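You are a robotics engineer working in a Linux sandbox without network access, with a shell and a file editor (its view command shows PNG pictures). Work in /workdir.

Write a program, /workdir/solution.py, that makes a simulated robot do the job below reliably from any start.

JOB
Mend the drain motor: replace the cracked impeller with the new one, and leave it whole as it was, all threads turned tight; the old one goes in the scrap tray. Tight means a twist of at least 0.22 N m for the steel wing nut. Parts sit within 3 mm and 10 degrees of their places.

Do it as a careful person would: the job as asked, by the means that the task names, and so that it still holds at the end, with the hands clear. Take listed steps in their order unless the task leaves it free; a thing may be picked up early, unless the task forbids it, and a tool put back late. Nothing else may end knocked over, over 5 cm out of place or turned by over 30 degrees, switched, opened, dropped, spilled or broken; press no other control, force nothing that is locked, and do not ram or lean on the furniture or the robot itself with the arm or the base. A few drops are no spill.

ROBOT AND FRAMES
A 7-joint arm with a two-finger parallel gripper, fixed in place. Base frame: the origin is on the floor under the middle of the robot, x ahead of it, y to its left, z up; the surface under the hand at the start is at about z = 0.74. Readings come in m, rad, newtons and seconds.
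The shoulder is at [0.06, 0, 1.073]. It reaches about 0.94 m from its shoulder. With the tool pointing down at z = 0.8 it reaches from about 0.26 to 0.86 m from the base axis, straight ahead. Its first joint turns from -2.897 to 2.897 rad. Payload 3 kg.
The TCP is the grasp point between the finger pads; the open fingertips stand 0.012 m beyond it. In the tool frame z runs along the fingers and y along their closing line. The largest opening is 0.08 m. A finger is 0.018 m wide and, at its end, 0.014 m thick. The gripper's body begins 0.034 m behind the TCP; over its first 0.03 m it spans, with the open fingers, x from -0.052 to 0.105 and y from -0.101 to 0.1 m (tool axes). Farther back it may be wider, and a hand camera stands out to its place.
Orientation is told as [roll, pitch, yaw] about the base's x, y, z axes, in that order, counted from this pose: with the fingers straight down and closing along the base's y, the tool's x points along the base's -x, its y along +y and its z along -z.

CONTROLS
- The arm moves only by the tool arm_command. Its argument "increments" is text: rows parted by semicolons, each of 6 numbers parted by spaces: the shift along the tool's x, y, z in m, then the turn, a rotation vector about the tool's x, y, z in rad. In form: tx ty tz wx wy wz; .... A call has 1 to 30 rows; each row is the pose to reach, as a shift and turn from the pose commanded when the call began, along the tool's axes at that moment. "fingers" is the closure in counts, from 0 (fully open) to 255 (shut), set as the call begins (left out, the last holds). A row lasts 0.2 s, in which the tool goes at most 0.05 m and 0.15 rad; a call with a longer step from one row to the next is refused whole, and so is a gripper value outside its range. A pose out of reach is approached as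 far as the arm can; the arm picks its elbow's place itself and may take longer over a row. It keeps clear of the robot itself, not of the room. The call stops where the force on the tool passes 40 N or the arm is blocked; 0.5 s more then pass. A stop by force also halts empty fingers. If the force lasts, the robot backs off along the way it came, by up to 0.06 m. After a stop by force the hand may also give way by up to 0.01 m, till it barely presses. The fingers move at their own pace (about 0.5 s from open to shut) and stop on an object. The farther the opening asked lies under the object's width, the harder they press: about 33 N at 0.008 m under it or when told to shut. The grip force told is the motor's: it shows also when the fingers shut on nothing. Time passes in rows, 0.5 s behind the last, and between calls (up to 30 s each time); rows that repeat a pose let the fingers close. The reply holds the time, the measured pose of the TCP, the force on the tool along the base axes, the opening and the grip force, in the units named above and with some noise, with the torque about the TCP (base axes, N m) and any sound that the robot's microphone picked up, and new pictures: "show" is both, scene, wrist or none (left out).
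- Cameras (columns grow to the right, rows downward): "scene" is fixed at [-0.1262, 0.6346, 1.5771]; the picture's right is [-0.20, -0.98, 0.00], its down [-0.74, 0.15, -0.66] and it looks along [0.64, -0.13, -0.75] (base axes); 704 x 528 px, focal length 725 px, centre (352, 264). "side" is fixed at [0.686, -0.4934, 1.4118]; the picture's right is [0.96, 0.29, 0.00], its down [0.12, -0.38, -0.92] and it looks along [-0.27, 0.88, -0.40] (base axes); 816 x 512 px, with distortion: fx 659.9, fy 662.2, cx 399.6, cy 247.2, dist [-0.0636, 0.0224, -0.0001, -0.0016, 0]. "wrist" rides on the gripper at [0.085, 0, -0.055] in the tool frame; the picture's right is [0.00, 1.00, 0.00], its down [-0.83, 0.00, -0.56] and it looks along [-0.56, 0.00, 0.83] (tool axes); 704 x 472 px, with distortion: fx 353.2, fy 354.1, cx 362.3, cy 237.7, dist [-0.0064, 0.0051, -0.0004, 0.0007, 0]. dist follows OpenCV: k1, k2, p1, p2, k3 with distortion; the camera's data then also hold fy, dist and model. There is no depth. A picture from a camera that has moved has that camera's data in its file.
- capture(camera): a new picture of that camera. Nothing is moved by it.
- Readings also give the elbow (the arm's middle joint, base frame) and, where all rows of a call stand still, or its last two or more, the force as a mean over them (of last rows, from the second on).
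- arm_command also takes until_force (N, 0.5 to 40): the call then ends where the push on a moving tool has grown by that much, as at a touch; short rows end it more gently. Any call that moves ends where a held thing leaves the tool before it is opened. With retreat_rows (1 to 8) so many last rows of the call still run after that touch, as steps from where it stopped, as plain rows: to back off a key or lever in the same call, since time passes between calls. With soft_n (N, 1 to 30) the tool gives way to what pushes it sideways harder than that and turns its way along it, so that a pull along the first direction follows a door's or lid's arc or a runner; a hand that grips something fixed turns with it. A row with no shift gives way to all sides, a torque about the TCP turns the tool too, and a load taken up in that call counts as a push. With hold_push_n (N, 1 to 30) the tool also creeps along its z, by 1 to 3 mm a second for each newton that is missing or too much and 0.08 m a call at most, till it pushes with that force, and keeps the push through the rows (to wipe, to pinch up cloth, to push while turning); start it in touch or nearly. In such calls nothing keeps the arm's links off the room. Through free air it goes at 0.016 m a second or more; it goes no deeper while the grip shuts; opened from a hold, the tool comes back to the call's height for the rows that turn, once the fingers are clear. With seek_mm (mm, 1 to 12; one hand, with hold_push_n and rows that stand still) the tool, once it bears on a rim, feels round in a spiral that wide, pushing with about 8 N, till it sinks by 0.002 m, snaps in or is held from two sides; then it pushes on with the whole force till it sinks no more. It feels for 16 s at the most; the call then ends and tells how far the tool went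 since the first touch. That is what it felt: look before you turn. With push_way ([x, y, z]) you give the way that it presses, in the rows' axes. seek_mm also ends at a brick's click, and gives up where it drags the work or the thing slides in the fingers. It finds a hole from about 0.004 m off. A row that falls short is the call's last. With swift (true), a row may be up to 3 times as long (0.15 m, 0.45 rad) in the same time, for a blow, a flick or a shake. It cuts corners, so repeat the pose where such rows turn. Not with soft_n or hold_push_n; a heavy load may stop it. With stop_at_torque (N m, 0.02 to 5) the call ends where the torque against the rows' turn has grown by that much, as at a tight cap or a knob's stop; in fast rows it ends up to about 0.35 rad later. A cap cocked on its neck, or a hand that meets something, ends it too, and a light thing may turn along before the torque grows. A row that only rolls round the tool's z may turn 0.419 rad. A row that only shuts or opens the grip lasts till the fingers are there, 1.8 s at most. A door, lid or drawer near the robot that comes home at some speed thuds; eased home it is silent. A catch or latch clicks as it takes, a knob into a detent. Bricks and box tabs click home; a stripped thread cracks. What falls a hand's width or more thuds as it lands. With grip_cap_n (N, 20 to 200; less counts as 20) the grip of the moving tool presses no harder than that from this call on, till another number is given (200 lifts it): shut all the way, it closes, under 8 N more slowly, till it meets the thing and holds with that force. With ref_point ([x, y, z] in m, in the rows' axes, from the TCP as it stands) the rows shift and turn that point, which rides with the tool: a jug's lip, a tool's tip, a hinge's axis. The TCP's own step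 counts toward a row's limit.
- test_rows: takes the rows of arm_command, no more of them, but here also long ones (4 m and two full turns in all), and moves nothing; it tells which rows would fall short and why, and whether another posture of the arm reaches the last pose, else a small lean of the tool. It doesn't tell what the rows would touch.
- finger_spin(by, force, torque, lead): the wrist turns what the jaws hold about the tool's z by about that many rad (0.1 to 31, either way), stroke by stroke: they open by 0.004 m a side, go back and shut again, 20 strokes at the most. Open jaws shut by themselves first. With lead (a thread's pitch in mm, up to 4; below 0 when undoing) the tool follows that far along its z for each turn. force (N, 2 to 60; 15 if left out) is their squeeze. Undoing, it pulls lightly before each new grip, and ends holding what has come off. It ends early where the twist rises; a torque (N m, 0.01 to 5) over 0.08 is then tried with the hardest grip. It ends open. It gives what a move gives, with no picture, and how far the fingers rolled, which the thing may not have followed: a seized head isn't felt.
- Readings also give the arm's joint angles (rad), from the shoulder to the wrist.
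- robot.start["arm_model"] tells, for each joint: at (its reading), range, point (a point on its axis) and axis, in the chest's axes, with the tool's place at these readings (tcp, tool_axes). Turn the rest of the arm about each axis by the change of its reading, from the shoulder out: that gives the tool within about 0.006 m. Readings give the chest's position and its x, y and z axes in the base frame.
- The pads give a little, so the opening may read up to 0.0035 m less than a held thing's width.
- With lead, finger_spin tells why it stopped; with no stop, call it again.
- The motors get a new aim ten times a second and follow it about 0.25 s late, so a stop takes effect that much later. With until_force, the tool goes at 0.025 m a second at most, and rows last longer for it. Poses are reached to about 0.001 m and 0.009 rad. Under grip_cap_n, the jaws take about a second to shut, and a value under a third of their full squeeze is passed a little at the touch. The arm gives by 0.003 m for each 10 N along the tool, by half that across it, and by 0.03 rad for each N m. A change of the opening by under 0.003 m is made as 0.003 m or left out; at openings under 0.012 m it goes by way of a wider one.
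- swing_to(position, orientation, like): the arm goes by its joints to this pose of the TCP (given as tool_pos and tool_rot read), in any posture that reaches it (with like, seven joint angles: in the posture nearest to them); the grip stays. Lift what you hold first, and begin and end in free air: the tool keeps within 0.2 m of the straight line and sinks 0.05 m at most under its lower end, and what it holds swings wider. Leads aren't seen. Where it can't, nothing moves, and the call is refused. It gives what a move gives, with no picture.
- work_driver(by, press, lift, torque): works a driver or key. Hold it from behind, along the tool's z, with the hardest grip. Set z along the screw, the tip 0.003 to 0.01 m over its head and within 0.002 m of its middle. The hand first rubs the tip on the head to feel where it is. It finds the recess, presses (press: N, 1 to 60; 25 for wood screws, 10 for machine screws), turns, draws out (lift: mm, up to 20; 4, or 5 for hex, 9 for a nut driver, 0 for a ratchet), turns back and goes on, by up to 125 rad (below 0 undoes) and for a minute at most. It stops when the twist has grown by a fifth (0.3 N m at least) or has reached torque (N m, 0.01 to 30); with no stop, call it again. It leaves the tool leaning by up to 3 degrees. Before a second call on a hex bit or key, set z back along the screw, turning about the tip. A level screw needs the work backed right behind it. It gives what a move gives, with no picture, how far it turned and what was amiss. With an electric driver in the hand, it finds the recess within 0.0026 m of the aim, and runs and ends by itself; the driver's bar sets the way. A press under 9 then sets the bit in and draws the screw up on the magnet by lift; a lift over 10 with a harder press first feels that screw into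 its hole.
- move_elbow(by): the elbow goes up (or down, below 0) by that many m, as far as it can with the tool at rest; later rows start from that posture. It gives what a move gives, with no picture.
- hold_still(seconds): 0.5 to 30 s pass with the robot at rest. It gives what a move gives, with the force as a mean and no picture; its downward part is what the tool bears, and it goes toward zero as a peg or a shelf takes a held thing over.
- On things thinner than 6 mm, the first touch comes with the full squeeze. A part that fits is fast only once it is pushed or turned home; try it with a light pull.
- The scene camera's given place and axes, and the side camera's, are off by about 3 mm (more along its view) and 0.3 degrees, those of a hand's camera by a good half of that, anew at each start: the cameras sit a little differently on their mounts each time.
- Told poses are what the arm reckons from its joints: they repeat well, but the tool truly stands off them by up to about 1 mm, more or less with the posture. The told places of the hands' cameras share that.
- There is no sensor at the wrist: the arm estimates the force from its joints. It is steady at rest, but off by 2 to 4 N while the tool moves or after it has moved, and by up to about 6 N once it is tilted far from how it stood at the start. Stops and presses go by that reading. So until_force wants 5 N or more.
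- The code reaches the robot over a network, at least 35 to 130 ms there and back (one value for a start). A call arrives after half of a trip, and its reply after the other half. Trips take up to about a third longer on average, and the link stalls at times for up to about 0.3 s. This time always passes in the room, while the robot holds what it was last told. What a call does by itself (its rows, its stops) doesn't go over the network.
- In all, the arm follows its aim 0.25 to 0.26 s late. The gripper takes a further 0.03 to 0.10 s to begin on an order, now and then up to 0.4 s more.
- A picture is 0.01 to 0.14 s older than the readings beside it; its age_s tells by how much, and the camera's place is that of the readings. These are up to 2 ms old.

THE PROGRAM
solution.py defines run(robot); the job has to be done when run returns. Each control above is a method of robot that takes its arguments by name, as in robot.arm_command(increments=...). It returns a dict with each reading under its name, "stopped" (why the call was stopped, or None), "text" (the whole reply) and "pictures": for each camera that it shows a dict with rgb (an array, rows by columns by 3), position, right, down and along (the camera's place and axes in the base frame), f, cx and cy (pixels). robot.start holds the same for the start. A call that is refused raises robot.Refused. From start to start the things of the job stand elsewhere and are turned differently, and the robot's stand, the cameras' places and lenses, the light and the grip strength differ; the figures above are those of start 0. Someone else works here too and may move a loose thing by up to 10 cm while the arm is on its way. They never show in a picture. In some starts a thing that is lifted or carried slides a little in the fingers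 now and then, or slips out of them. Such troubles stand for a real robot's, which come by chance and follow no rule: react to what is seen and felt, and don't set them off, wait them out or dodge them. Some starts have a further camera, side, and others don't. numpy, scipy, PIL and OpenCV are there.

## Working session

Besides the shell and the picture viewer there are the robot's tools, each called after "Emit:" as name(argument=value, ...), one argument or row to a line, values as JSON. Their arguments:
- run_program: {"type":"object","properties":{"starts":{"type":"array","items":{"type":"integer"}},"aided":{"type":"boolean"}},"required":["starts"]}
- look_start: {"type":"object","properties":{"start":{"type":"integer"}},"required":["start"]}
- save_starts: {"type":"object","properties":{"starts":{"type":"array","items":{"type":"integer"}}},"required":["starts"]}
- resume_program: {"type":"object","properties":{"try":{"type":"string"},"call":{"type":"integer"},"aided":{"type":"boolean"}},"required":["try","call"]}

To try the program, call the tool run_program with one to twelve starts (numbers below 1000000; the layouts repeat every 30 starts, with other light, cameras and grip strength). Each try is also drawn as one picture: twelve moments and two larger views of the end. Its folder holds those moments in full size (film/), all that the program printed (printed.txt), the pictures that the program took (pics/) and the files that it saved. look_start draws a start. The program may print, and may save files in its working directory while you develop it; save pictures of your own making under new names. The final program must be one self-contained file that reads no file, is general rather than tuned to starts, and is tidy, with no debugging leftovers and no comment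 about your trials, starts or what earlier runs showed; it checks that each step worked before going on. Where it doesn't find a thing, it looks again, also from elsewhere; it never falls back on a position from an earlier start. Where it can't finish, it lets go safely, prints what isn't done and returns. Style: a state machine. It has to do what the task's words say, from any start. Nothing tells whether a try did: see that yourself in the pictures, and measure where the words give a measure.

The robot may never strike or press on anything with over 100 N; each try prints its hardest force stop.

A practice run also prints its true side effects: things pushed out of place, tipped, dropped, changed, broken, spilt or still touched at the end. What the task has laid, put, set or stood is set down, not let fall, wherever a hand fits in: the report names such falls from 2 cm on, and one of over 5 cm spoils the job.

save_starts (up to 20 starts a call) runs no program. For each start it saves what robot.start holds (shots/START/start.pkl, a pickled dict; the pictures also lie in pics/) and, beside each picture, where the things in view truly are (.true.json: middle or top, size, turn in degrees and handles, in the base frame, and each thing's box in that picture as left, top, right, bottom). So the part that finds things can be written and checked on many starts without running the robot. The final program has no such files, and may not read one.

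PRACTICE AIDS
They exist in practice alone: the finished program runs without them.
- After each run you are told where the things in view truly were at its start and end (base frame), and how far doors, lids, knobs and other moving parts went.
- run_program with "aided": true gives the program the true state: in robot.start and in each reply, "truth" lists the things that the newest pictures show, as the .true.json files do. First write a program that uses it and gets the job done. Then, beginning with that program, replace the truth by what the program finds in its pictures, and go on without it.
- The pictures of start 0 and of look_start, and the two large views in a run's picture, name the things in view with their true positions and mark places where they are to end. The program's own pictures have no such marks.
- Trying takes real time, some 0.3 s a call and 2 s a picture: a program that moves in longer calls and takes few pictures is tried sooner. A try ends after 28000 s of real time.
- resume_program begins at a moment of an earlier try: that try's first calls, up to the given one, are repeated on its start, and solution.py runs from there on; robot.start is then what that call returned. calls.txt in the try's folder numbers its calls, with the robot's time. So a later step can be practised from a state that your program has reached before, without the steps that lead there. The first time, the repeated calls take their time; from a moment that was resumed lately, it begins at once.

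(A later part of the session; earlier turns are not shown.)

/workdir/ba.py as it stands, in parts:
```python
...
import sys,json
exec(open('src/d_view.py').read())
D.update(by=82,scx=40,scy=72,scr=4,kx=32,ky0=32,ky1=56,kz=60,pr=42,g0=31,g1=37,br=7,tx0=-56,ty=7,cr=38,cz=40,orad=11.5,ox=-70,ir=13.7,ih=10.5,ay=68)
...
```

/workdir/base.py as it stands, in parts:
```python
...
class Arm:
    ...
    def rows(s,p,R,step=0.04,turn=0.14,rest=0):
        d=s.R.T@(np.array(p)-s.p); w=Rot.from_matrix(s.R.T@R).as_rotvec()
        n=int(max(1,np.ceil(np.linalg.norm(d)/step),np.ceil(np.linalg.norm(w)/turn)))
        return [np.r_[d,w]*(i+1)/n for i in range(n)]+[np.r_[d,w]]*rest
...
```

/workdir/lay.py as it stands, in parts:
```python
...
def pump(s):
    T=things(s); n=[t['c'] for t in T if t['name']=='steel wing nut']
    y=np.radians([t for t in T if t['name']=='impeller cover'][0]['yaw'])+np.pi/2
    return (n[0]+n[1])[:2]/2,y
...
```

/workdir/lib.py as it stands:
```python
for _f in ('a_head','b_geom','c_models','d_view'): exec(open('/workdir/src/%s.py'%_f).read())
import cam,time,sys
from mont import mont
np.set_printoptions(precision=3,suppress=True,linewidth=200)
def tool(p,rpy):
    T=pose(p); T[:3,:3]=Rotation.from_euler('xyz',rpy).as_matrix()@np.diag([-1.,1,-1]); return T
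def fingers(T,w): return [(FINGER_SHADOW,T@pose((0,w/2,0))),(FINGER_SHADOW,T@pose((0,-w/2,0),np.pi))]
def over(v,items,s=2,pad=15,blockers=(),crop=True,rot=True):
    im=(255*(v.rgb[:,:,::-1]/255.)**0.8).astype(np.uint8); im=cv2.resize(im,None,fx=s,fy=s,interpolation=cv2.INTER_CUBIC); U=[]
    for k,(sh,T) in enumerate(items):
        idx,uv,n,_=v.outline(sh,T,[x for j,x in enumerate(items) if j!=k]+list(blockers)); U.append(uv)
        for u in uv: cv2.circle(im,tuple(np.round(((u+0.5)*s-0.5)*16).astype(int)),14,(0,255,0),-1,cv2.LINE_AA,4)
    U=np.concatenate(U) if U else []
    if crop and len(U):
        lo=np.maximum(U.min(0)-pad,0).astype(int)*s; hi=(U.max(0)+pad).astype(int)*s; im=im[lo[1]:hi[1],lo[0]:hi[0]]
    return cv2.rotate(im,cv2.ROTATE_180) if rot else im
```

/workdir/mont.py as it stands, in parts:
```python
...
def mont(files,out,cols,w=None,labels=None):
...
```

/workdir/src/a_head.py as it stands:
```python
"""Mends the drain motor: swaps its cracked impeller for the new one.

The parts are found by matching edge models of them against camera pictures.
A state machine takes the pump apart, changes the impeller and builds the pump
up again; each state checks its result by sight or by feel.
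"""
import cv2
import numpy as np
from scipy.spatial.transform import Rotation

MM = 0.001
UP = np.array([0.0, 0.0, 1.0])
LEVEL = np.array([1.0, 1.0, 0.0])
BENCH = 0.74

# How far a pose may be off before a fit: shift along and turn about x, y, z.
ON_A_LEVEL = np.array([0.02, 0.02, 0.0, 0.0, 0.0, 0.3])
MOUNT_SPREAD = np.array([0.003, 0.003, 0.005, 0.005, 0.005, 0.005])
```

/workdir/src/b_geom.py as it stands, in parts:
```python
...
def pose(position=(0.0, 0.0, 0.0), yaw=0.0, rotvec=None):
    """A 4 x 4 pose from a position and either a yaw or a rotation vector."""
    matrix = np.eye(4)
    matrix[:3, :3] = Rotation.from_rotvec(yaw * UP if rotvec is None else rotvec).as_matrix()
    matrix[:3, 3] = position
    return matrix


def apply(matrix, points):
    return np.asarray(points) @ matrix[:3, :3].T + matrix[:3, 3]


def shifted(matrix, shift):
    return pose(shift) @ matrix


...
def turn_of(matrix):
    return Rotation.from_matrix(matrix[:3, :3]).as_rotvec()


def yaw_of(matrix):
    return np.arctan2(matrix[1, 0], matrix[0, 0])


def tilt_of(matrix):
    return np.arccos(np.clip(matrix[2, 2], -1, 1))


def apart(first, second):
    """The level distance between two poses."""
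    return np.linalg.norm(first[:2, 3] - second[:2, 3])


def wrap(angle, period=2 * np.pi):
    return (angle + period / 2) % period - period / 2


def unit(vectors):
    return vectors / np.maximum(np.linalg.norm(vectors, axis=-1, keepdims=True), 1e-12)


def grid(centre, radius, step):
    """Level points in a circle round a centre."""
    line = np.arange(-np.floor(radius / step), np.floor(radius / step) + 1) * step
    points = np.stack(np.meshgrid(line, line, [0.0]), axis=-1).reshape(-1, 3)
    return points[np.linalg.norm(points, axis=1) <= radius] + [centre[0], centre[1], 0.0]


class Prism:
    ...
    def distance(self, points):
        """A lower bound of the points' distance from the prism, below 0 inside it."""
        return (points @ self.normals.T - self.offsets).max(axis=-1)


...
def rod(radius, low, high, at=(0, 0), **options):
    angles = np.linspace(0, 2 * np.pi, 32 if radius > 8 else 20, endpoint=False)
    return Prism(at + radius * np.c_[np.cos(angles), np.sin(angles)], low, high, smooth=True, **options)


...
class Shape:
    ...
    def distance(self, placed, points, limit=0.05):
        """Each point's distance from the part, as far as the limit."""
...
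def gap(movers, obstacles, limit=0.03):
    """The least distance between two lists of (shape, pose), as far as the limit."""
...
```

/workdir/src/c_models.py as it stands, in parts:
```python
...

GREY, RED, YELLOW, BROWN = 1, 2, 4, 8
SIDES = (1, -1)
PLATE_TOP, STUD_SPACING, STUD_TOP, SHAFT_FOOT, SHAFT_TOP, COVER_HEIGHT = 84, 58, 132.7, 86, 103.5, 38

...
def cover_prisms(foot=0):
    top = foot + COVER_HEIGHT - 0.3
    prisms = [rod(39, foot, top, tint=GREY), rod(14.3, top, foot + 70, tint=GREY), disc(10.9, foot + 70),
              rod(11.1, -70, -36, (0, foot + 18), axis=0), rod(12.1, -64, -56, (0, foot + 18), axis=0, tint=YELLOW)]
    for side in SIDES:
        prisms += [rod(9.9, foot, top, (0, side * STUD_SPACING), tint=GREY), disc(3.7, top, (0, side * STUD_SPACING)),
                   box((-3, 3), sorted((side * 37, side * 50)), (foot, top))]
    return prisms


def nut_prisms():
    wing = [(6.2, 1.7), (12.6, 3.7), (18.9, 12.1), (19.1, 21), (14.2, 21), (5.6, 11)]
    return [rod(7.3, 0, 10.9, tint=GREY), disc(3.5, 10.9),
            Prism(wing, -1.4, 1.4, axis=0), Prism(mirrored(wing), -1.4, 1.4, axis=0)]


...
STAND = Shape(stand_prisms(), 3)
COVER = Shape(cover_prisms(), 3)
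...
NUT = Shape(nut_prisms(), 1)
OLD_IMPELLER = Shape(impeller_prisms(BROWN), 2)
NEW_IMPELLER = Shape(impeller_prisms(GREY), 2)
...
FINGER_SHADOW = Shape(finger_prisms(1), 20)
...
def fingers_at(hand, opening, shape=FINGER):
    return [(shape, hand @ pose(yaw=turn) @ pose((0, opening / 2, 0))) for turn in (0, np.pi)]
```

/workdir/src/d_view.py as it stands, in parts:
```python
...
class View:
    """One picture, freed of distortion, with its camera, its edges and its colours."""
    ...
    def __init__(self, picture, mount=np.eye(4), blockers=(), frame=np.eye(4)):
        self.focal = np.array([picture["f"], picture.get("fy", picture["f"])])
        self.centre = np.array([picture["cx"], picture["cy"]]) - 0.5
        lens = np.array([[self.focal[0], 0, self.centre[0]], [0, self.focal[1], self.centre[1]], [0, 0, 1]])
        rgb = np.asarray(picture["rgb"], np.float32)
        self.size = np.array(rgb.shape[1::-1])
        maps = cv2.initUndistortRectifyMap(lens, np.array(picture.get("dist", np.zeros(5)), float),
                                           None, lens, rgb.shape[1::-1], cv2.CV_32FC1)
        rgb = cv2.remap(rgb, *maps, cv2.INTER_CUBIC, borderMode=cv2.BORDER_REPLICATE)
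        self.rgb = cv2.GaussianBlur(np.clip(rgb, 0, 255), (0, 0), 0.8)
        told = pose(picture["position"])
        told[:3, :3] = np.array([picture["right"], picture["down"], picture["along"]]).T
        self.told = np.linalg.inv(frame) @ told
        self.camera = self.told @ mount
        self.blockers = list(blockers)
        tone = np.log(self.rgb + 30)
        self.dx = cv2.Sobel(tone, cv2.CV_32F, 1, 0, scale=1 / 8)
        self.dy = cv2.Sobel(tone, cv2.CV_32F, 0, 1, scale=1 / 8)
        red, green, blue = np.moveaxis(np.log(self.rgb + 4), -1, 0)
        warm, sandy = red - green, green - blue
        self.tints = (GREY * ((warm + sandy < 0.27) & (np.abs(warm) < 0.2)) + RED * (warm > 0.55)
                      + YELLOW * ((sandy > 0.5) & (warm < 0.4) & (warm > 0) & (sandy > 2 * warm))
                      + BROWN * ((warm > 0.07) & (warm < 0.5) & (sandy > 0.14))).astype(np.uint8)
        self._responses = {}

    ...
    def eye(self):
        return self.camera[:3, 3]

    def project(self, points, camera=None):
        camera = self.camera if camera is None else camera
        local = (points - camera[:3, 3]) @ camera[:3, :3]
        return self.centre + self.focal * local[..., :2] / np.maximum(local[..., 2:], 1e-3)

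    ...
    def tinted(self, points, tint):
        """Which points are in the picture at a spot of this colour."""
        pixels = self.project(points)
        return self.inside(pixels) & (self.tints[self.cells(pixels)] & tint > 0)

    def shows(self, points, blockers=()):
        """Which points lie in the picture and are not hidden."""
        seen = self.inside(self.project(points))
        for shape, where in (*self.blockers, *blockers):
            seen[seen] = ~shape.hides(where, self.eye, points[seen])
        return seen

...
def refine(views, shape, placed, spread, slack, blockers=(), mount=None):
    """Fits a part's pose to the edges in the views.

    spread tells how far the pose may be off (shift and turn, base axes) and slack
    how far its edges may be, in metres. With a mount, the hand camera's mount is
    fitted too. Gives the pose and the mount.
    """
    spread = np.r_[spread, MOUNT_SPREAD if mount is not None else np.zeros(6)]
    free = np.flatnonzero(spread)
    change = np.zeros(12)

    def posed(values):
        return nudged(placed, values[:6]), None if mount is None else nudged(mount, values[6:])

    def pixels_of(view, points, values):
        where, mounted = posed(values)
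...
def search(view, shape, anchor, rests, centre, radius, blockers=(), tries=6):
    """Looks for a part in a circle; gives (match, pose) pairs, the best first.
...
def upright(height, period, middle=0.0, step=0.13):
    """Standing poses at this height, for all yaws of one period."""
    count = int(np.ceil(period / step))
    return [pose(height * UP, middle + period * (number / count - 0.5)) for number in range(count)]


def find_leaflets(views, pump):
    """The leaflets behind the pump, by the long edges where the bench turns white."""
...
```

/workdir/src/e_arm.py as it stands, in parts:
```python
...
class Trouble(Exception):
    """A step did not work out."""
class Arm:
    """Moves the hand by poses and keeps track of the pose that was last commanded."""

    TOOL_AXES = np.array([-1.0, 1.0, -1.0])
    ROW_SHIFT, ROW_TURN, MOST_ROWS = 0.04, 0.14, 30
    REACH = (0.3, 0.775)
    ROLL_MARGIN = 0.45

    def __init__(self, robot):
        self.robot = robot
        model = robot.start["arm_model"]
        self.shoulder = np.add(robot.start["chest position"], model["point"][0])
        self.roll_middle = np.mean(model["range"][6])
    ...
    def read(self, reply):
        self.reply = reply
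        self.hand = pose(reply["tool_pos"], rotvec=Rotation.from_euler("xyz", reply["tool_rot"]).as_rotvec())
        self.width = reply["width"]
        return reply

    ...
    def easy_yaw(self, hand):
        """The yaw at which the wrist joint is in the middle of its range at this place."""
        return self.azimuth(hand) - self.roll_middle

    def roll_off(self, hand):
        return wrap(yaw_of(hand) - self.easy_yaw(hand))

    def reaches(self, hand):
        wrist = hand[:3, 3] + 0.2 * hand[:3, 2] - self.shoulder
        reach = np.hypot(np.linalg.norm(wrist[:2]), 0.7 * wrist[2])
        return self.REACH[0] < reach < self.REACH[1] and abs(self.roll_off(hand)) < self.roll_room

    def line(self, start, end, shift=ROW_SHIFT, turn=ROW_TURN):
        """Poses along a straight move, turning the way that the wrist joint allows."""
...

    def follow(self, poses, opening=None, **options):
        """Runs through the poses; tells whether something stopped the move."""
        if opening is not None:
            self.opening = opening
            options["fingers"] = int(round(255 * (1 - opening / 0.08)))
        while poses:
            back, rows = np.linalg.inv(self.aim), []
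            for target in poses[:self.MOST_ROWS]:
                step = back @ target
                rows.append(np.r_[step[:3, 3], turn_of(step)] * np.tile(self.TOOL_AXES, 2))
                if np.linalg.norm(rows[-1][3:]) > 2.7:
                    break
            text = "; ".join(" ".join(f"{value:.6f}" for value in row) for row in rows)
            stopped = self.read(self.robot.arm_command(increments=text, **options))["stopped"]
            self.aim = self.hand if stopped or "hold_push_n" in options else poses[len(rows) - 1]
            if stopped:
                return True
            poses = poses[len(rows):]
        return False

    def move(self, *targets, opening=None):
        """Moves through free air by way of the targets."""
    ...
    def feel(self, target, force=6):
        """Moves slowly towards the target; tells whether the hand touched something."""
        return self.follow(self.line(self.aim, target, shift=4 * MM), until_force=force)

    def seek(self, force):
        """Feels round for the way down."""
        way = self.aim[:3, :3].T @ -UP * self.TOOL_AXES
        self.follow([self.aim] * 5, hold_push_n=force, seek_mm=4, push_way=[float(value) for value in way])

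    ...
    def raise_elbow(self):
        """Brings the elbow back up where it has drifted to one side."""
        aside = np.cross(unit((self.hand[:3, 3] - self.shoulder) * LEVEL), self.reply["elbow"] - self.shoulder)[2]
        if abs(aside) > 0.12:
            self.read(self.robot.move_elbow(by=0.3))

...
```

```bash
cd /workdir && python3 - <<'E'
s=open('src/e_arm.py').read()
s=s.replace("0.04, 0.14, 30","0.04, 0.13, 30")
s=s.replace("""                rows.append(np.r_[step[:3, 3], turn_of(step)] * np.tile(self.TOOL_AXES, 2))
                if np.linalg.norm(rows[-1][3:]) > 2.7:
                    break
            text = "; ".join(" ".join(f"{value:.6f}" for value in row) for row in rows)
""","""                turn = turn_of(step)
                if rows and np.linalg.norm(turn - rows[-1][1]) > np.pi:
                    turn -= 2 * np.pi * unit(turn)
                rows.append((step[:3, 3], turn))
                if np.linalg.norm(turn) > 3.2:
                    break
            text = "; ".join(" ".join(f"{value:.6f}" for value in np.ravel(row * self.TOOL_AXES)) for row in rows)
""")
s=s.replace("""    def follow(self, poses""","""    @staticmethod
    def arc(start, axis, angle, rise, step=ROW_TURN):
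        \"\"\"Poses of a screw motion about the z of the pose axis.\"\"\"
        count = int(max(1, np.ceil(abs(angle) / step)))
        return [axis @ pose(share * rise * UP, share * angle) @ np.linalg.inv(axis) @ start
                for share in np.arange(1, count + 1) / count]

    def follow(self, poses""")
s=s.replace("ROW_SHIFT, ROW_TURN, MOST_ROWS = 0.04, 0.13, 30","ROW_SHIFT, ROW_TURN, ROW_ROLL, MOST_ROWS = 0.04, 0.13, 0.4, 30")
open('src/e_arm.py','w').write(s)
s=open('src/c_models.py').read()
s=s.replace("GREY, RED, YELLOW, BROWN = 1, 2, 4, 8","GREY, RED, YELLOW, BROWN, ANY = 1, 2, 4, 8, 16")
s=s.replace("rod(7.3, 0, 10.9, tint=GREY)","rod(7.3, 0, 10.9)")
open('src/c_models.py','w').write(s)
s=open('src/d_view.py').read()
s=s.replace("self.tints = (GREY *","self.tints = (ANY + GREY *")
open('src/d_view.py','w').write(s)
E
cat > src/f_plan.py <<'E'


# ---------------------------------------------------------------- planning

class Place(Enum):
    PUMP = "on the pump"
    BENCH = "on the bench"
    TRAY = "in the scrap tray"
    HAND = "in the hand"
    ASTRAY = "astray"


@dataclass(eq=False)
class Part:
    """A loose thing: its model, how it is held, where it belongs and where it is."""

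    name: str
    shape: Shape
    anchor: tuple               # a point (mm) and its colour, to look for
    period: float               # the turn after which it looks the same
    place: Place
    grip_height: float = 0.0
    grip_yaws: tuple = ()       # (yaw of the hand on the part, how much the jaws then turn the part)
    width: float = 0.0          # the opening that is read while it is held
    opening: float = 0.0        # the opening to take it with
    seat: np.ndarray = None     # its pose in the pump's frame
    entry: float = 0.0          # how far over its seat it meets the stud or the shaft
    pose: np.ndarray = None


def wing_nut(name, side):
    return Part(name, NUT, ((0, 0, 8), ANY), np.pi, Place.PUMP, 15 * MM, ((np.pi / 2, 0), (-np.pi / 2, 0)),
                13.5 * MM, 30 * MM, pose(np.array([0, side * STUD_SPACING, NUT_SEAT]) * MM), (STUD_TOP - NUT_SEAT) * MM)


def impeller(name, shape, tint, place):
    yaws = tuple((face * np.pi / 2 + slew, slew) for face in range(4) for slew in (0, 0.2, -0.2, 0.4, -0.4))
    return Part(name, shape, ((0, 0, 20), tint), np.pi / 2, place, 28.5 * MM, yaws,
                14.8 * MM, 36 * MM, pose(SHAFT_FOOT * MM * UP), (SHAFT_TOP - SHAFT_FOOT) * MM)


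def cover():
    yaws = tuple((yaw, 0) for yaw in np.radians(np.arange(-180, 180, 15)))
    return Part("cover", COVER, ((0, 0, 45), GREY), 2 * np.pi, Place.PUMP, 58 * MM, yaws,
                26.6 * MM, 50 * MM, pose(PLATE_TOP * MM * UP), (STUD_TOP - PLATE_TOP) * MM)


class Workplace:
    """What stands on the bench, and the ways for the hand among it."""

    MARGIN = 5 * MM
    HOVER = 0.09
    CEILING = BENCH + 0.41

    def __init__(self, arm):
        self.arm = arm
        self.pump = None
        self.leaflets = []
        self.survey = []
        self.bad_spots = []
        self.nuts = [wing_nut("left wing nut", 1), wing_nut("right wing nut", -1)]
        self.cover = cover()
        self.old = impeller("cracked impeller", OLD_IMPELLER, ANY, Place.PUMP)
        self.new = impeller("new impeller", NEW_IMPELLER, GREY, Place.BENCH)
        self.tray = Part("scrap tray", TRAY, ((0, 0, 27), ANY), np.pi, Place.BENCH)
        self.parts = [*self.nuts, self.cover, self.old, self.new, self.tray]

    def things(self, *without):
        """All that stands about, as (shape, pose)."""
        parts = [part for part in self.parts if part not in without and part.pose is not None and part.place != Place.HAND]
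        return [(STAND, self.pump), *self.leaflets, *((part.shape, part.pose) for part in parts)]

    @staticmethod
    def movers(hand, opening, load=None):
        """The hand, its fingers and its load, which is a shape and its pose in the hand."""
        return [(HAND, hand), *fingers_at(hand, opening), *([(load[0], hand @ load[1])] if load else [])]

    def has_room(self, hand, part, margin=MARGIN):
        """Whether the open hand can come down on the part along its own z and go back."""
        obstacles = self.things(part)
        movers = self.movers(hand, part.opening)
        return (self.arm.reaches(hand) and lowest(movers) > BENCH + 1.5 * MM and gap(movers[:1], obstacles) > margin
                and gap(movers[1:], obstacles) > 1.5 * MM
                and all(gap(self.movers(hand @ pose(back * UP), part.opening), obstacles) > 0.6 * margin
                        for back in np.linspace(0, self.HOVER, 4)[1:]))

    def grip_for(self, part):
        """The best hand pose to take the part with, and the part's pose in the shut hand."""
        options = []
        for (yaw, slew), pitch in product(part.grip_yaws, (0, 0.17, -0.17, 0.35, -0.35, 0.5, -0.5)):
            grip = pose(part.grip_height * UP, yaw) @ pose(rotvec=(0, pitch, 0))
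            hand = part.pose @ grip
            cost = 6 * abs(pitch) + 3 * abs(slew) + 0.1 * abs(self.arm.roll_off(hand) - self.arm.roll_off(self.arm.aim))
            cost += abs(yaw) if part is self.cover else 0
            options.append((cost, hand, np.linalg.inv(grip) @ pose(yaw=slew)))
        for _, hand, held in sorted(options, key=lambda option: option[0]):
            if self.has_room(hand, part):
                return hand, held
        raise Trouble(f"the hand has no room at the {part.name}")

    def hands_for(self, part, held, goal, yaws):
        """Hand poses that bring the held part to the goal turned by one of the yaws, the best first."""
        hands = [goal @ pose(yaw=yaw) @ np.linalg.inv(held) for yaw in yaws]
        hands.sort(key=lambda hand: abs(self.arm.roll_off(hand) - self.arm.roll_off(self.arm.aim)))
        return (hand for hand in hands if self.has_room(hand, part))

    def is_bare(self, points):
        blockers = [(PUMP, self.pump), *self.leaflets]
        return np.any([view.tinted(points, BROWN) & view.shows(points, blockers) for view in self.survey], axis=0)

    def parking_for(self, part, held):
        """A hand pose that stands the held part on a free piece of the bench."""
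        spots = grid(self.pump[:3, 3], 0.27, 15 * MM) + BENCH * UP
        size = np.linalg.norm(part.shape.corners[:, :2], axis=1).max()
        crowding = np.zeros(len(spots))
        for other in self.parts:
            if other is not part and other.pose is not None and other.place != Place.PUMP:
                wanted = 0.19 if self.cover in (part, other) else 0.13 if other is self.tray else 0.08
                crowding += np.maximum(0, wanted - np.linalg.norm((spots - other.pose[:3, 3]) * LEVEL, axis=1))
        for spot in self.bad_spots:
            crowding += np.linalg.norm((spots - spot) * LEVEL, axis=1) < size + 0.03
        stretch = np.maximum(0, np.linalg.norm((spots - self.arm.shoulder) * LEVEL, axis=1) - 0.68)
        way = np.linalg.norm(spots - self.pump[:3, 3], axis=1)
        cost = np.abs(way - 0.17) + 5 * crowding + 2 * stretch
        room = np.min([shape.distance(where, spots + 5 * MM * UP, 0.2) for shape, where in self.things(part)], axis=0)
        yaws = (0.0,) if part is self.cover else np.arange(12) * np.pi / 6
        for spot in spots[np.argsort(cost)][np.array(room > size + 0.012)[np.argsort(cost)]]:
            if np.mean(self.is_bare(grid(spot, size + 0.02, 8 * MM) + BENCH * UP)) > 0.97:
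                for hand in self.hands_for(part, held, pose(spot, yaw_of(self.pump)), yaws):
                    upright_hand = pose(spot + part.grip_height * UP, yaw_of(hand))
                    if self.has_room(upright_hand, part, 3 * self.MARGIN):
                        return hand
        raise Trouble(f"there is no free place for the {part.name}")

    def route(self, target, opening, load=None):
        """Waypoints to the target: up, across at the lowest clear height, and down."""
        start, obstacles = self.arm.aim, self.things()
        ends = [gap(self.movers(hand, opening, load), obstacles) for hand in (start, target)]
        wanted = min(3 * self.MARGIN, *(0.8 * room for room in ends if room > 0))
        for height in np.arange(max(start[2, 3], target[2, 3]), self.CEILING + 0.03, 0.02):
            points = [shifted(hand, (height - hand[2, 3]) * UP) for hand in (start, target)]
            across = self.arm.line(*points, shift=0.02, turn=0.2)
            down = self.arm.line(points[1], target, shift=0.02)
            if all(gap(self.movers(hand, opening, load), obstacles) > wanted for hand in across + down):
                return [point for point in points if abs(point[2, 3] - (start if point is points[0] else target)[2, 3]) > MM] + [target]
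        raise Trouble("there is no clear way for the hand")
E
cat > src/g_job.py <<'E'


# ----------------------------------------------------------- state machine

class Job:
    """The state machine. Each state is a method that returns the next state."""

    GOOD_MATCH = 0.45
    PITCH = 1.0 * MM
    TIGHT = 0.62            # the reading to reach; it may lie 0.25 N m over the true twist
    NUT_STIFFNESS = 0.75    # N m for each rad past the seat
    MOST_TROUBLES = 12

    def __init__(self, robot):
        self.robot = robot
        self.arm = Arm(robot)
        self.world = Workplace(self.arm)
        self.mount = np.eye(4)
        self.part = self.goal = self.held = None
        self.tight = set()
        self.troubles = 0

    def run(self):
        state = self.find_pump
        while state:
            print(f"{self.arm.reply['time_s']:6.1f} s  {state.__name__} {self.part.name if self.part else ''}")
            try:
                state = state()
            except (Trouble, self.robot.Refused) as trouble:
                print(f"          trouble: {trouble}")
                self.troubles += 1
                state = self.recover if self.troubles < self.MOST_TROUBLES else None

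    # ------------------------------------------------------------- helpers

    @property
    def load(self):
        return None if self.held is None else (self.part.shape, self.held)

    def travel(self, target, opening=None):
        self.arm.move(*self.world.route(target, max(self.arm.width, opening or 0), self.load), opening=opening)

    def look(self):
        picture = self.arm.picture()
        blockers = fingers_at(self.arm.hand, self.arm.width, FINGER_SHADOW)
        if self.held is not None:
            blockers.append((self.part.shape, self.arm.hand @ self.held))
        return View(picture, self.mount, blockers)

    def fixed_views(self):
        for name in self.robot.start["pictures"]:
            if name != "wrist":
                yield View(self.robot.capture(camera=name)["pictures"][name])

    def spot_pump(self, views):
        found = [pair for view in views for pair in search(
            view, PUMP, ((-60, 0, 106), YELLOW), upright(BENCH, 2 * np.pi), self.arm.shoulder, 0.9)[:1]]
        match, placed = max(found, key=lambda pair: pair[0], default=(0, None))
        return placed if match > self.GOOD_MATCH else None

    def spot(self, view, part, centre, radius, height=BENCH):
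        """The part's pose if the view shows it standing at this height in the circle."""
        found = search(view, part.shape, part.anchor, upright(height, part.period), centre, radius, self.world.things(part))
        log('spot', part.name, radius, [round(float(m), 2) for m, _ in found[:3]], found and found[0][1][:3, 3].round(4), found and np.degrees(yaw_of(found[0][1])).round(1))
        return found[0][1] if found and found[0][0] > self.GOOD_MATCH else None

    def lookouts(self, centre):
        """Views of a place from several sides and from the fixed cameras."""
        for height, turn in ((0.31, 0.0), (0.31, 2.0), (0.31, -2.0), (0.40, 0.0)):
            hand = pose(centre * LEVEL + (BENCH + height) * UP)
            hand = hand @ pose(yaw=self.arm.easy_yaw(hand) + turn)
            if self.arm.reaches(hand):
                self.travel(hand)
                yield self.look()
        yield from self.fixed_views()

    def hunt(self, part, views):
        """Finds a part that is not where it was, in the views at hand or in new ones."""
        centre, radius = (self.world.pump[:3, 3], 0.47) if part.pose is None else (part.pose[:3, 3], 0.2)
        for view in chain(views, self.lookouts(centre)):
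            placed = self.spot(view, part, centre, radius)
            if placed is not None:
                part.pose, part.place = placed, Place.BENCH
                return
        raise Trouble(f"the {part.name} is nowhere to be seen")

    def sight(self, part, hover):
        """Fixes a part's pose from close by; hover gives the hand pose to look from."""
        for _ in range(4):
            self.travel(hover(), None if self.held is not None else self.part.opening)
            self.arm.raise_elbow()
            view = self.look()
            placed = self.spot(view, part, part.pose[:3, 3], 0.012, part.pose[2, 3])
            if placed is not None:
                part.pose = placed
                return
            self.hunt(part, [view])
        raise Trouble(f"the {part.name} cannot be made out")

    def check_hold(self):
        """Makes sure that the part is in the fingers and measures how it lies there."""
        arm, part = self.arm, self.part
        picture = arm.picture()
        if abs(arm.width - part.width) > 4 * MM:
            raise Trouble(f"the {part.name} is not in the fingers")
        view = View(picture, self.mount, fingers_at(np.eye(4), arm.width, FINGER_SHADOW), arm.hand)
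        held = refine([view], part.shape, self.held, IN_THE_FINGERS, 2 * MM)[0]
        change = held @ np.linalg.inv(self.held)
        log('hold', part.name, round(float(view.match(part.shape, self.held)), 2), round(float(view.match(part.shape, held)), 2), ((held[:3, 3] - self.held[:3, 3]) / MM).round(1), turn_of(change).round(3), arm.width)
        self.held = held if USE_HOLD else self.held

    def let_go(self, place):
        arm, part = self.arm, self.part
        part.pose, part.place = arm.hand @ self.held, place
        arm.grip(part.opening)
        self.held = None
        arm.move(arm.aim @ pose(self.world.HOVER * UP))

    def set_down(self, hand):
        """Lowers the held part till it stands; tells whether it did so at the right height."""
        self.arm.move(shifted(hand, 0.03 * UP))
        touched = self.arm.feel(shifted(hand, -0.012 * UP))
        log('down', touched, round((self.arm.hand[2, 3] - hand[2, 3]) / MM, 1))
        return touched and self.arm.hand[2, 3] < hand[2, 3] + 6 * MM

    def regrip(self, axis, off):
        """Lets go of the nut, lifts the fingers over its wings, rolls back and takes it again."""
        arm, nut = self.arm, self.part
        above = shifted(arm.aim, 0.022 * UP)
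        back = arm.arc(above, above, off - arm.roll_off(above), 0.0, arm.ROW_ROLL)
        hand = pose(apply(axis, nut.grip_height * UP), yaw_of(back[-1]))
        stopped = arm.follow([arm.aim, arm.aim, above, *back], nut.opening)
        self.held = None
        arm.raise_elbow()
        if stopped:
            raise Trouble(f"the fingers caught on the {nut.name}")
        arm.move(hand)
        self.shut(np.linalg.inv(pose(nut.grip_height * UP, np.pi / 2)))

    def shut(self, held):
        self.arm.grip(0.0)
        if abs(self.arm.width - self.part.width) > 4 * MM:
            raise Trouble(f"the fingers missed the {self.part.name}")
        self.held = held

    def comes_off(self):
        """Pulls lightly at the held nut."""
        arm = self.arm
        height, start = arm.hand[2, 3], arm.aim
        arm.follow([shifted(start, 3 * MM * UP)] * 2)
        rise = arm.hand[2, 3] - height
        log('pull', round(rise / MM, 1), arm.reply['force'], arm.width)
        return rise > 1.5 * MM

    # -------------------------------------------------------------- states

    def find_pump(self):
        arm, world = self.arm, self.world
        pictures = self.robot.start["pictures"].values()
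        arm.move(shifted(arm.aim, (world.CEILING - arm.aim[2, 3]) * UP))
        guess = self.spot_pump(View(picture) for picture in pictures)
        for azimuth in (0.8, 0.0, -0.8, 0.4, 1.2, 1.8, None):
            if guess is not None:
                arm.move(guess @ pose((-0.17, 0, world.CEILING - BENCH)), opening=0.08)
                world.survey = [self.look()]
                world.pump = self.spot_pump(world.survey)
                if world.pump is not None and apart(world.pump, guess) < 0.05:
                    return self.calibrate
            if azimuth is not None:
                arm.move(pose(arm.shoulder * LEVEL + world.CEILING * UP, azimuth) @ pose((0.42, 0, 0)))
                guess = self.spot_pump([self.look(), *self.fixed_views()])
        raise Trouble("the pump is nowhere to be seen")

    def calibrate(self):
        """Fits the pump's pose and the hand camera's mount to views from three sides."""
        arm, world = self.arm, self.world
        for turn, height in ((-2.0, 0.30), (0.0, 0.22), (2.0, 0.22)):
            arm.move(pose(world.pump[:3, 3] + height * UP, arm.easy_yaw(world.pump) + turn))
            world.survey.append(self.look())
        world.pump, self.mount = refine(world.survey, PUMP, world.pump, ON_A_LEVEL, 8 * MM, mount=self.mount)
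        log('pump', world.pump[:2, 3].round(4), np.degrees(yaw_of(world.pump)).round(2), (self.mount[:3, 3] / MM).round(1))
        if min(view.match(PUMP, world.pump) for view in world.survey) < self.GOOD_MATCH:
            raise Trouble("the views of the pump do not agree")
        for part in (*world.nuts, world.cover, world.old):
            part.pose = world.pump @ part.seat
        return self.map_bench

    def map_bench(self):
        world = self.world
        world.leaflets = find_leaflets(world.survey, world.pump)
        log('leaflets', [((np.linalg.inv(world.pump) @ w)[:2, 3].round(3), np.degrees(yaw_of(w) - yaw_of(world.pump)).round()) for _, w in world.leaflets])
        for part in (world.tray, world.new):
            self.hunt(part, world.survey)
        return self.choose

    def choose(self):
        world = self.world
        steps = [(nut, Place.BENCH) for nut in world.nuts] + [(world.cover, Place.BENCH)]
        steps += [(world.old, Place.TRAY), (world.new, Place.PUMP)]
        if world.new.place == Place.PUMP:
            steps = [(world.old, Place.TRAY), (world.cover, Place.PUMP)] + [(nut, Place.PUMP) for nut in world.nuts]
        self.part, self.goal = next(((part, place) for part, place in steps if part.place != place), (None, None))
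        return self.grasp if self.part else self.finish

    def grasp(self):
        arm, world, part = self.arm, self.world, self.part
        self.sight(part, lambda: world.grip_for(part)[0] @ pose(world.HOVER * UP))
        if part.place == Place.PUMP:
            part.pose[:2, 3] = (world.pump @ part.seat)[:2, 3]
        hand, held = world.grip_for(part)
        arm.move(hand @ pose(0.035 * UP))
        if arm.feel(hand, 8):
            raise Trouble(f"the fingers touched something at the {part.name}")
        arm.move(hand)
        self.shut(held)
        return self.unscrew if part in world.nuts and part.place == Place.PUMP else self.lift

    def unscrew(self):
        arm, nut = self.arm, self.part
        self.tight.discard(nut)
        for _ in range(20):
            angle = max(0.5, np.pi / 2 - arm.roll_off(arm.aim))
            rise = self.PITCH * angle / (2 * np.pi)
            if arm.follow(arm.arc(arm.aim, arm.aim, angle, rise, arm.ROW_ROLL)):
                raise Trouble(f"the {nut.name} does not turn")
            nut.pose = pose(nut.pose[:3, 3] + rise * UP, yaw_of(arm.aim) + np.pi / 2)
            if self.comes_off():
                return self.lift
            self.regrip(nut.pose, arm.roll_off(arm.aim) - np.pi)
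        raise Trouble(f"the {nut.name} does not come off")

    def lift(self):
        arm, part = self.arm, self.part
        start = arm.aim
        clear = part.entry + 8 * MM if part.place == Place.PUMP else 0.01
        part.place = Place.HAND
        if arm.feel(shifted(start, clear * UP), 14):
            raise Trouble(f"the {part.name} does not come free")
        if part.pose[2, 3] < BENCH + 0.02:
            arm.move(start @ pose(0.05 * UP))
        self.check_hold()
        if self.goal == Place.TRAY:
            return self.scrap
        return self.fit if self.goal == Place.PUMP and tilt_of(self.held) < 0.1 else self.park

    def park(self):
        arm, world, part = self.arm, self.world, self.part
        hand = world.parking_for(part, self.held)
        self.travel(shifted(hand, 0.05 * UP))
        self.check_hold()
        if not self.set_down(hand):
            world.bad_spots.append(hand[:3, 3])
            raise Trouble(f"the {part.name} did not come to stand on the bench")
        self.let_go(Place.BENCH)
        return self.confirm

    def scrap(self):
        world, part = self.world, self.part

        def drop_hand():
            floor = world.tray.pose @ pose(4 * MM * UP)
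            for hand in world.hands_for(part, self.held, floor, np.arange(24) * np.pi / 12):
                return hand
            raise Trouble("the hand has no room at the scrap tray")

        self.sight(world.tray, lambda: shifted(drop_hand(), world.HOVER * UP))
        self.check_hold()
        if not self.set_down(drop_hand()):
            raise Trouble(f"the {part.name} did not come to stand in the tray")
        self.let_go(Place.TRAY)
        return self.confirm

    def fit(self):
        arm, world, part = self.arm, self.world, self.part
        seat = world.pump @ part.seat
        is_nut = part in world.nuts

        def seated_hand():
            yaws = np.arange(0, 2 * np.pi, part.period)
            if is_nut:
                yaws = [arm.easy_yaw(seat) + np.pi / 2 + yaw_of(self.held) - yaw_of(seat)]
            for hand in world.hands_for(part, self.held, seat, yaws):
                return hand
            raise Trouble(f"the hand has no room to fit the {part.name}")

        self.travel(shifted(seated_hand(), (part.entry + 0.015) * UP))
        arm.raise_elbow()
        self.check_hold()
        hand = seated_hand()
        arm.move(shifted(hand, (part.entry + 0.005) * UP))
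        home = hand[2, 3] + (part.entry - 3 * MM if is_nut else 2.5 * MM)
        arm.feel(shifted(hand, -4 * MM * UP))
        log('fit', round((arm.hand[2, 3] - hand[2, 3]) / MM, 1), ((arm.hand[:2, 3] - hand[:2, 3]) / MM).round(1))
        if arm.hand[2, 3] > home:
            arm.seek(8 if is_nut else 10)
            log('seek', round((arm.hand[2, 3] - hand[2, 3]) / MM, 1), ((arm.hand[:2, 3] - hand[:2, 3]) / MM).round(1), arm.reply['stopped'])
        if arm.hand[2, 3] > home:
            arm.feel(shifted(arm.aim, (hand[2, 3] - 4 * MM - arm.aim[2, 3]) * UP), 10)
            log('fit', round((arm.hand[2, 3] - hand[2, 3]) / MM, 1))
        if arm.hand[2, 3] > home:
            raise Trouble(f"the {part.name} does not go on")
        if is_nut:
            part.pose, part.place = shifted(seat, 6 * MM * UP), Place.PUMP
            return self.tighten
        self.let_go(Place.PUMP)
        return self.confirm

    def tighten(self):
        arm, nut = self.arm, self.part
        seat = self.world.pump @ nut.seat
        arm.follow([shifted(arm.aim, -1.5 * MM * UP)])
        turned = twist = 0.0
        for _ in range(40):
            room = arm.roll_off(arm.aim) + np.pi / 2
            if room < 0.05:
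                self.regrip(nut.pose, arm.roll_off(arm.aim) + np.pi)
                continue
            angle = room if twist < 0.3 else min(room, (self.TIGHT + 0.1 - twist) / self.NUT_STIFFNESS)
            sink = min(self.PITCH * angle / (2 * np.pi), nut.pose[2, 3] - seat[2, 3])
            before = arm.roll_off(arm.aim)
            stopped = arm.follow(arm.arc(arm.aim, seat, -angle, -sink), stop_at_torque=0.4)
            done = before - arm.roll_off(arm.aim)
            turned += done
            nut.pose = pose(nut.pose[:3, 3] - sink * done / angle * UP, yaw_of(arm.aim) + np.pi / 2)
            twist = arm.reply["wrist_torque"][2]
            if stopped or twist > 0.3:
                twist = arm.twist()
            log('turn', round(turned / np.pi, 2), stopped, round(twist, 2), arm.reply['force'], arm.width, round((arm.hand[2, 3] - seat[2, 3] - nut.grip_height) / MM, 1))
            if twist > self.TIGHT:
                self.let_go(Place.PUMP)
                self.tight.add(nut)
                return self.confirm
        raise Trouble(f"the {nut.name} does not get tight")

    def confirm(self):
        part = self.part
        view = self.look()
        height = {Place.PUMP: (self.world.pump @ part.seat)[2, 3], Place.BENCH: BENCH, Place.TRAY: BENCH + 4 * MM}
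        placed = self.spot(view, part, part.pose[:3, 3], 0.012, height[part.place])
        if placed is None:
            raise Trouble(f"the {part.name} is not seen {part.place.value}")
        free = refine([view], part.shape, placed, np.r_[[0.003] * 3, [0.1] * 3], 2 * MM, self.world.things(part))[0]
        log('free', ((free[:3, 3] - placed[:3, 3]) / MM).round(1), round(tilt_of(free), 3), (np.linalg.inv(self.world.pump @ part.seat) @ placed)[:3, 3].round(4))
        part.pose = placed
        return self.choose

    def recover(self):
        log('recover', self.arm.reply['text'])
        self.look()
        list(self.fixed_views())
        self.arm.move(shifted(self.arm.aim, 0.1 * UP))
        self.look()
        list(self.fixed_views())
        return None

    def finish(self):
        self.travel(self.world.pump @ pose((-0.1, 0, 0.35)), 0.08)
        print("The drain motor is mended.")
        return None


def run(robot):
    Job(robot).run()
E
python3 - <<'E'
s=open('/workdir/src/a_head.py').read()
s=s.replace("import cv2\n","from dataclasses import dataclass\nfrom enum import Enum\nfrom itertools import chain, product\n\nimport cv2\n")
s=s.replace("MOUNT_SPREAD","IN_THE_FINGERS = np.array([0.004, 0.0005, 0.004, 0.01, 0.2, 0.2])\nMOUNT_SPREAD")
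open('/workdir/src/a_head.py','w').write(s)
s=open('/workdir/src/c_models.py').read()
s=s.replace("SHAFT_TOP, COVER_HEIGHT = 84, 58, 132.7, 86, 103.5, 38","SHAFT_TOP, NUT_SEAT = 84, 58, 132.7, 86, 103.5, 122").replace("top = foot + COVER_HEIGHT - 0.3","top = foot + 37.7")
open('/workdir/src/c_models.py','w').write(s)
s=open('/workdir/src/b_geom.py').read()
s+='''

def lowest(things):
    return min(apply(placed, shape.corners)[:, 2].min() for shape, placed in things)
'''
open('/workdir/src/b_geom.py','w').write(s)
E
cat > src/z_dev.py <<'E'


USE_HOLD = False
_LOG = []
def log(*a):
    _LOG.append(' '.join(str(x) for x in a))
    open('log.txt', 'a').write('      ' + _LOG[-1] + '\n')
_print = print
def print(*a):
    open('log.txt', 'a').write(' '.join(str(x) for x in a) + '\n')
    if 'trouble' in str(a[0]) or not str(a[0]).startswith(' '): _print(*a)
class _Rec:
    def __init__(s, robot):
        s._r = robot; s.start = robot.start; s.Refused = robot.Refused; s.calls = []
    def __getattr__(s, name):
        def f(**k):
            try: r = getattr(s._r, name)(**k)
            except s.Refused as e:
                s.calls.append((name, k, str(e))); raise
            c = dict(r); c['pictures'] = {n: dict(p, rgb=cv2.imencode('.png', np.asarray(p['rgb']))[1]) for n, p in (r.get('pictures') or {}).items()}
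            s.calls.append((name, k, c))
            if r.get('stopped'): log('#%d stop:' % len(s.calls), r['stopped'][:110])
            for l in r['text'].split('\n'):
                if 'sound' in l or 'heard' in l: log('#%d' % len(s.calls), l[:200])
            if r.get('pictures'): log('#%d pic' % len(s.calls), [(t['name'][:9], t.get('centre'), t.get('yaw'), t.get('tilt')) for t in r.get('truth', []) if t['name'][:5] in ('steel', 'impel', 'crack', 'new i')] or '')
            return r
        return f
_run = run
def run(robot):
    import pickle, time
    np.set_printoptions(suppress=True, linewidth=200)
    rec = _Rec(robot); t = time.time()
    try: _run(rec)
    finally:
        pickle.dump(dict(start=robot.start, calls=rec.calls), open('calls.pkl', 'wb')); _print('real %.0f cpu %.0f' % (time.time() - t, time.process_time()))
E
cat > mk.sh <<'E'
cd /workdir; cat src/{a_head,b_geom,c_models,d_view,e_arm,f_plan,g_job,z_dev}.py > solution.py; python3 -m py_compile solution.py
E
bash mk.sh
sed -i "s/'d_view'): /'d_view','e_arm','f_plan','g_job'): /" lib.py; echo "log=print" >> lib.py
cat > t7.py <<'E'
from lib import *
import glob,types
ims=[]
for f in sorted(glob.glob('runs/013*/survey.pkl')):
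    d=cam.load(f); t=time.time()
    job=Job(types.SimpleNamespace(start=d['start'])); w=job.world; w.pump=d['pump']; job.mount=d['mount']
    w.survey=[View(p,d['mount'],fingers_at(h,wd,FINGER_SHADOW)) for p,h,wd in d['log']]
    for part in (*w.nuts,w.cover,w.old): part.pose=w.pump@part.seat
    print(f); job.map_bench(); print('t %.1f'%(time.time()-t))
    for part in (*w.nuts,w.cover):
        t=time.time(); hand,held=w.grip_for(part); job.arm.aim=shifted(hand,(part.entry+.008)*UP); part.place=Place.HAND
        h=w.parking_for(part,held); r=w.route(shifted(h,0.05*UP),part.width,(part.shape,held)); part.pose=h@held; part.place=Place.BENCH
        print(' ',part.name,(np.linalg.inv(w.pump)@part.pose)[:2,3],'%.2f'%job.arm.roll_off(h),'route z',[round(x[2,3],3) for x in r],'%.1fs'%(time.time()-t))
    w.old.pose=w.tray.pose@pose(4*MM*UP); w.old.place=Place.TRAY
    t=time.time(); hand,held=w.grip_for(w.new); print('  new',turn_of(held),'yaw rel %.0f'%np.degrees(wrap(yaw_of(hand)-yaw_of(w.pump))),'%.1fs'%(time.time()-t))
    im=over(w.survey[0],w.things(),1,crop=False,rot=False)
    g=grid(w.pump[:3,3],0.36,0.01)+BENCH*UP
    for u in w.survey[0].project(g[w.is_bare(g)]): cv2.circle(im,tuple(u.astype(int)),0,(255,0,0),-1)
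    ims.append(cv2.rotate(im,cv2.ROTATE_180))
mont(ims,'v/a.png',3)
E
python3 t7.py
```

```text
runs/013_start0/survey.pkl
leaflets [(array([0.162, 0.01 ]), np.float64(1.0)), (array([ 0.168, -0.527]), np.float64(0.0))]
spot scrap tray 0.47 [0.79, 0.79, 0.42] [0.539 0.475 0.74 ] -98.3
spot new impeller 0.47 [0.49, 0.36, 0.31] [0.476 0.636 0.74 ] -32.9
t 10.2
  left wing nut [-0.17  0.  ] 1.43 route z [np.float64(0.896), np.float64(0.805)] 0.1s
  right wing nut [-0.085 -0.148] 0.69 route z [np.float64(0.896), np.float64(0.805)] 0.1s
  cover [-0.064  0.17 ] -1.36 route z [np.float64(0.939), np.float64(0.848)] 0.1sTraceback (most recent call last):
  File "/workdir/t7.py", line 15, in <module>
    t=time.time(); hand,held=w.grip_for(w.new); print('  new',turn_of(held),'yaw rel %.0f'%np.degrees(wrap(yaw_of(hand)-yaw_of(w.pump))),'%.1fs'%(time.time()-t))
                             ~~~~~~~~~~^^^^^^^
  File "<string>", line 99, in grip_for
lib.Trouble: the hand has no room at the new impeller
```

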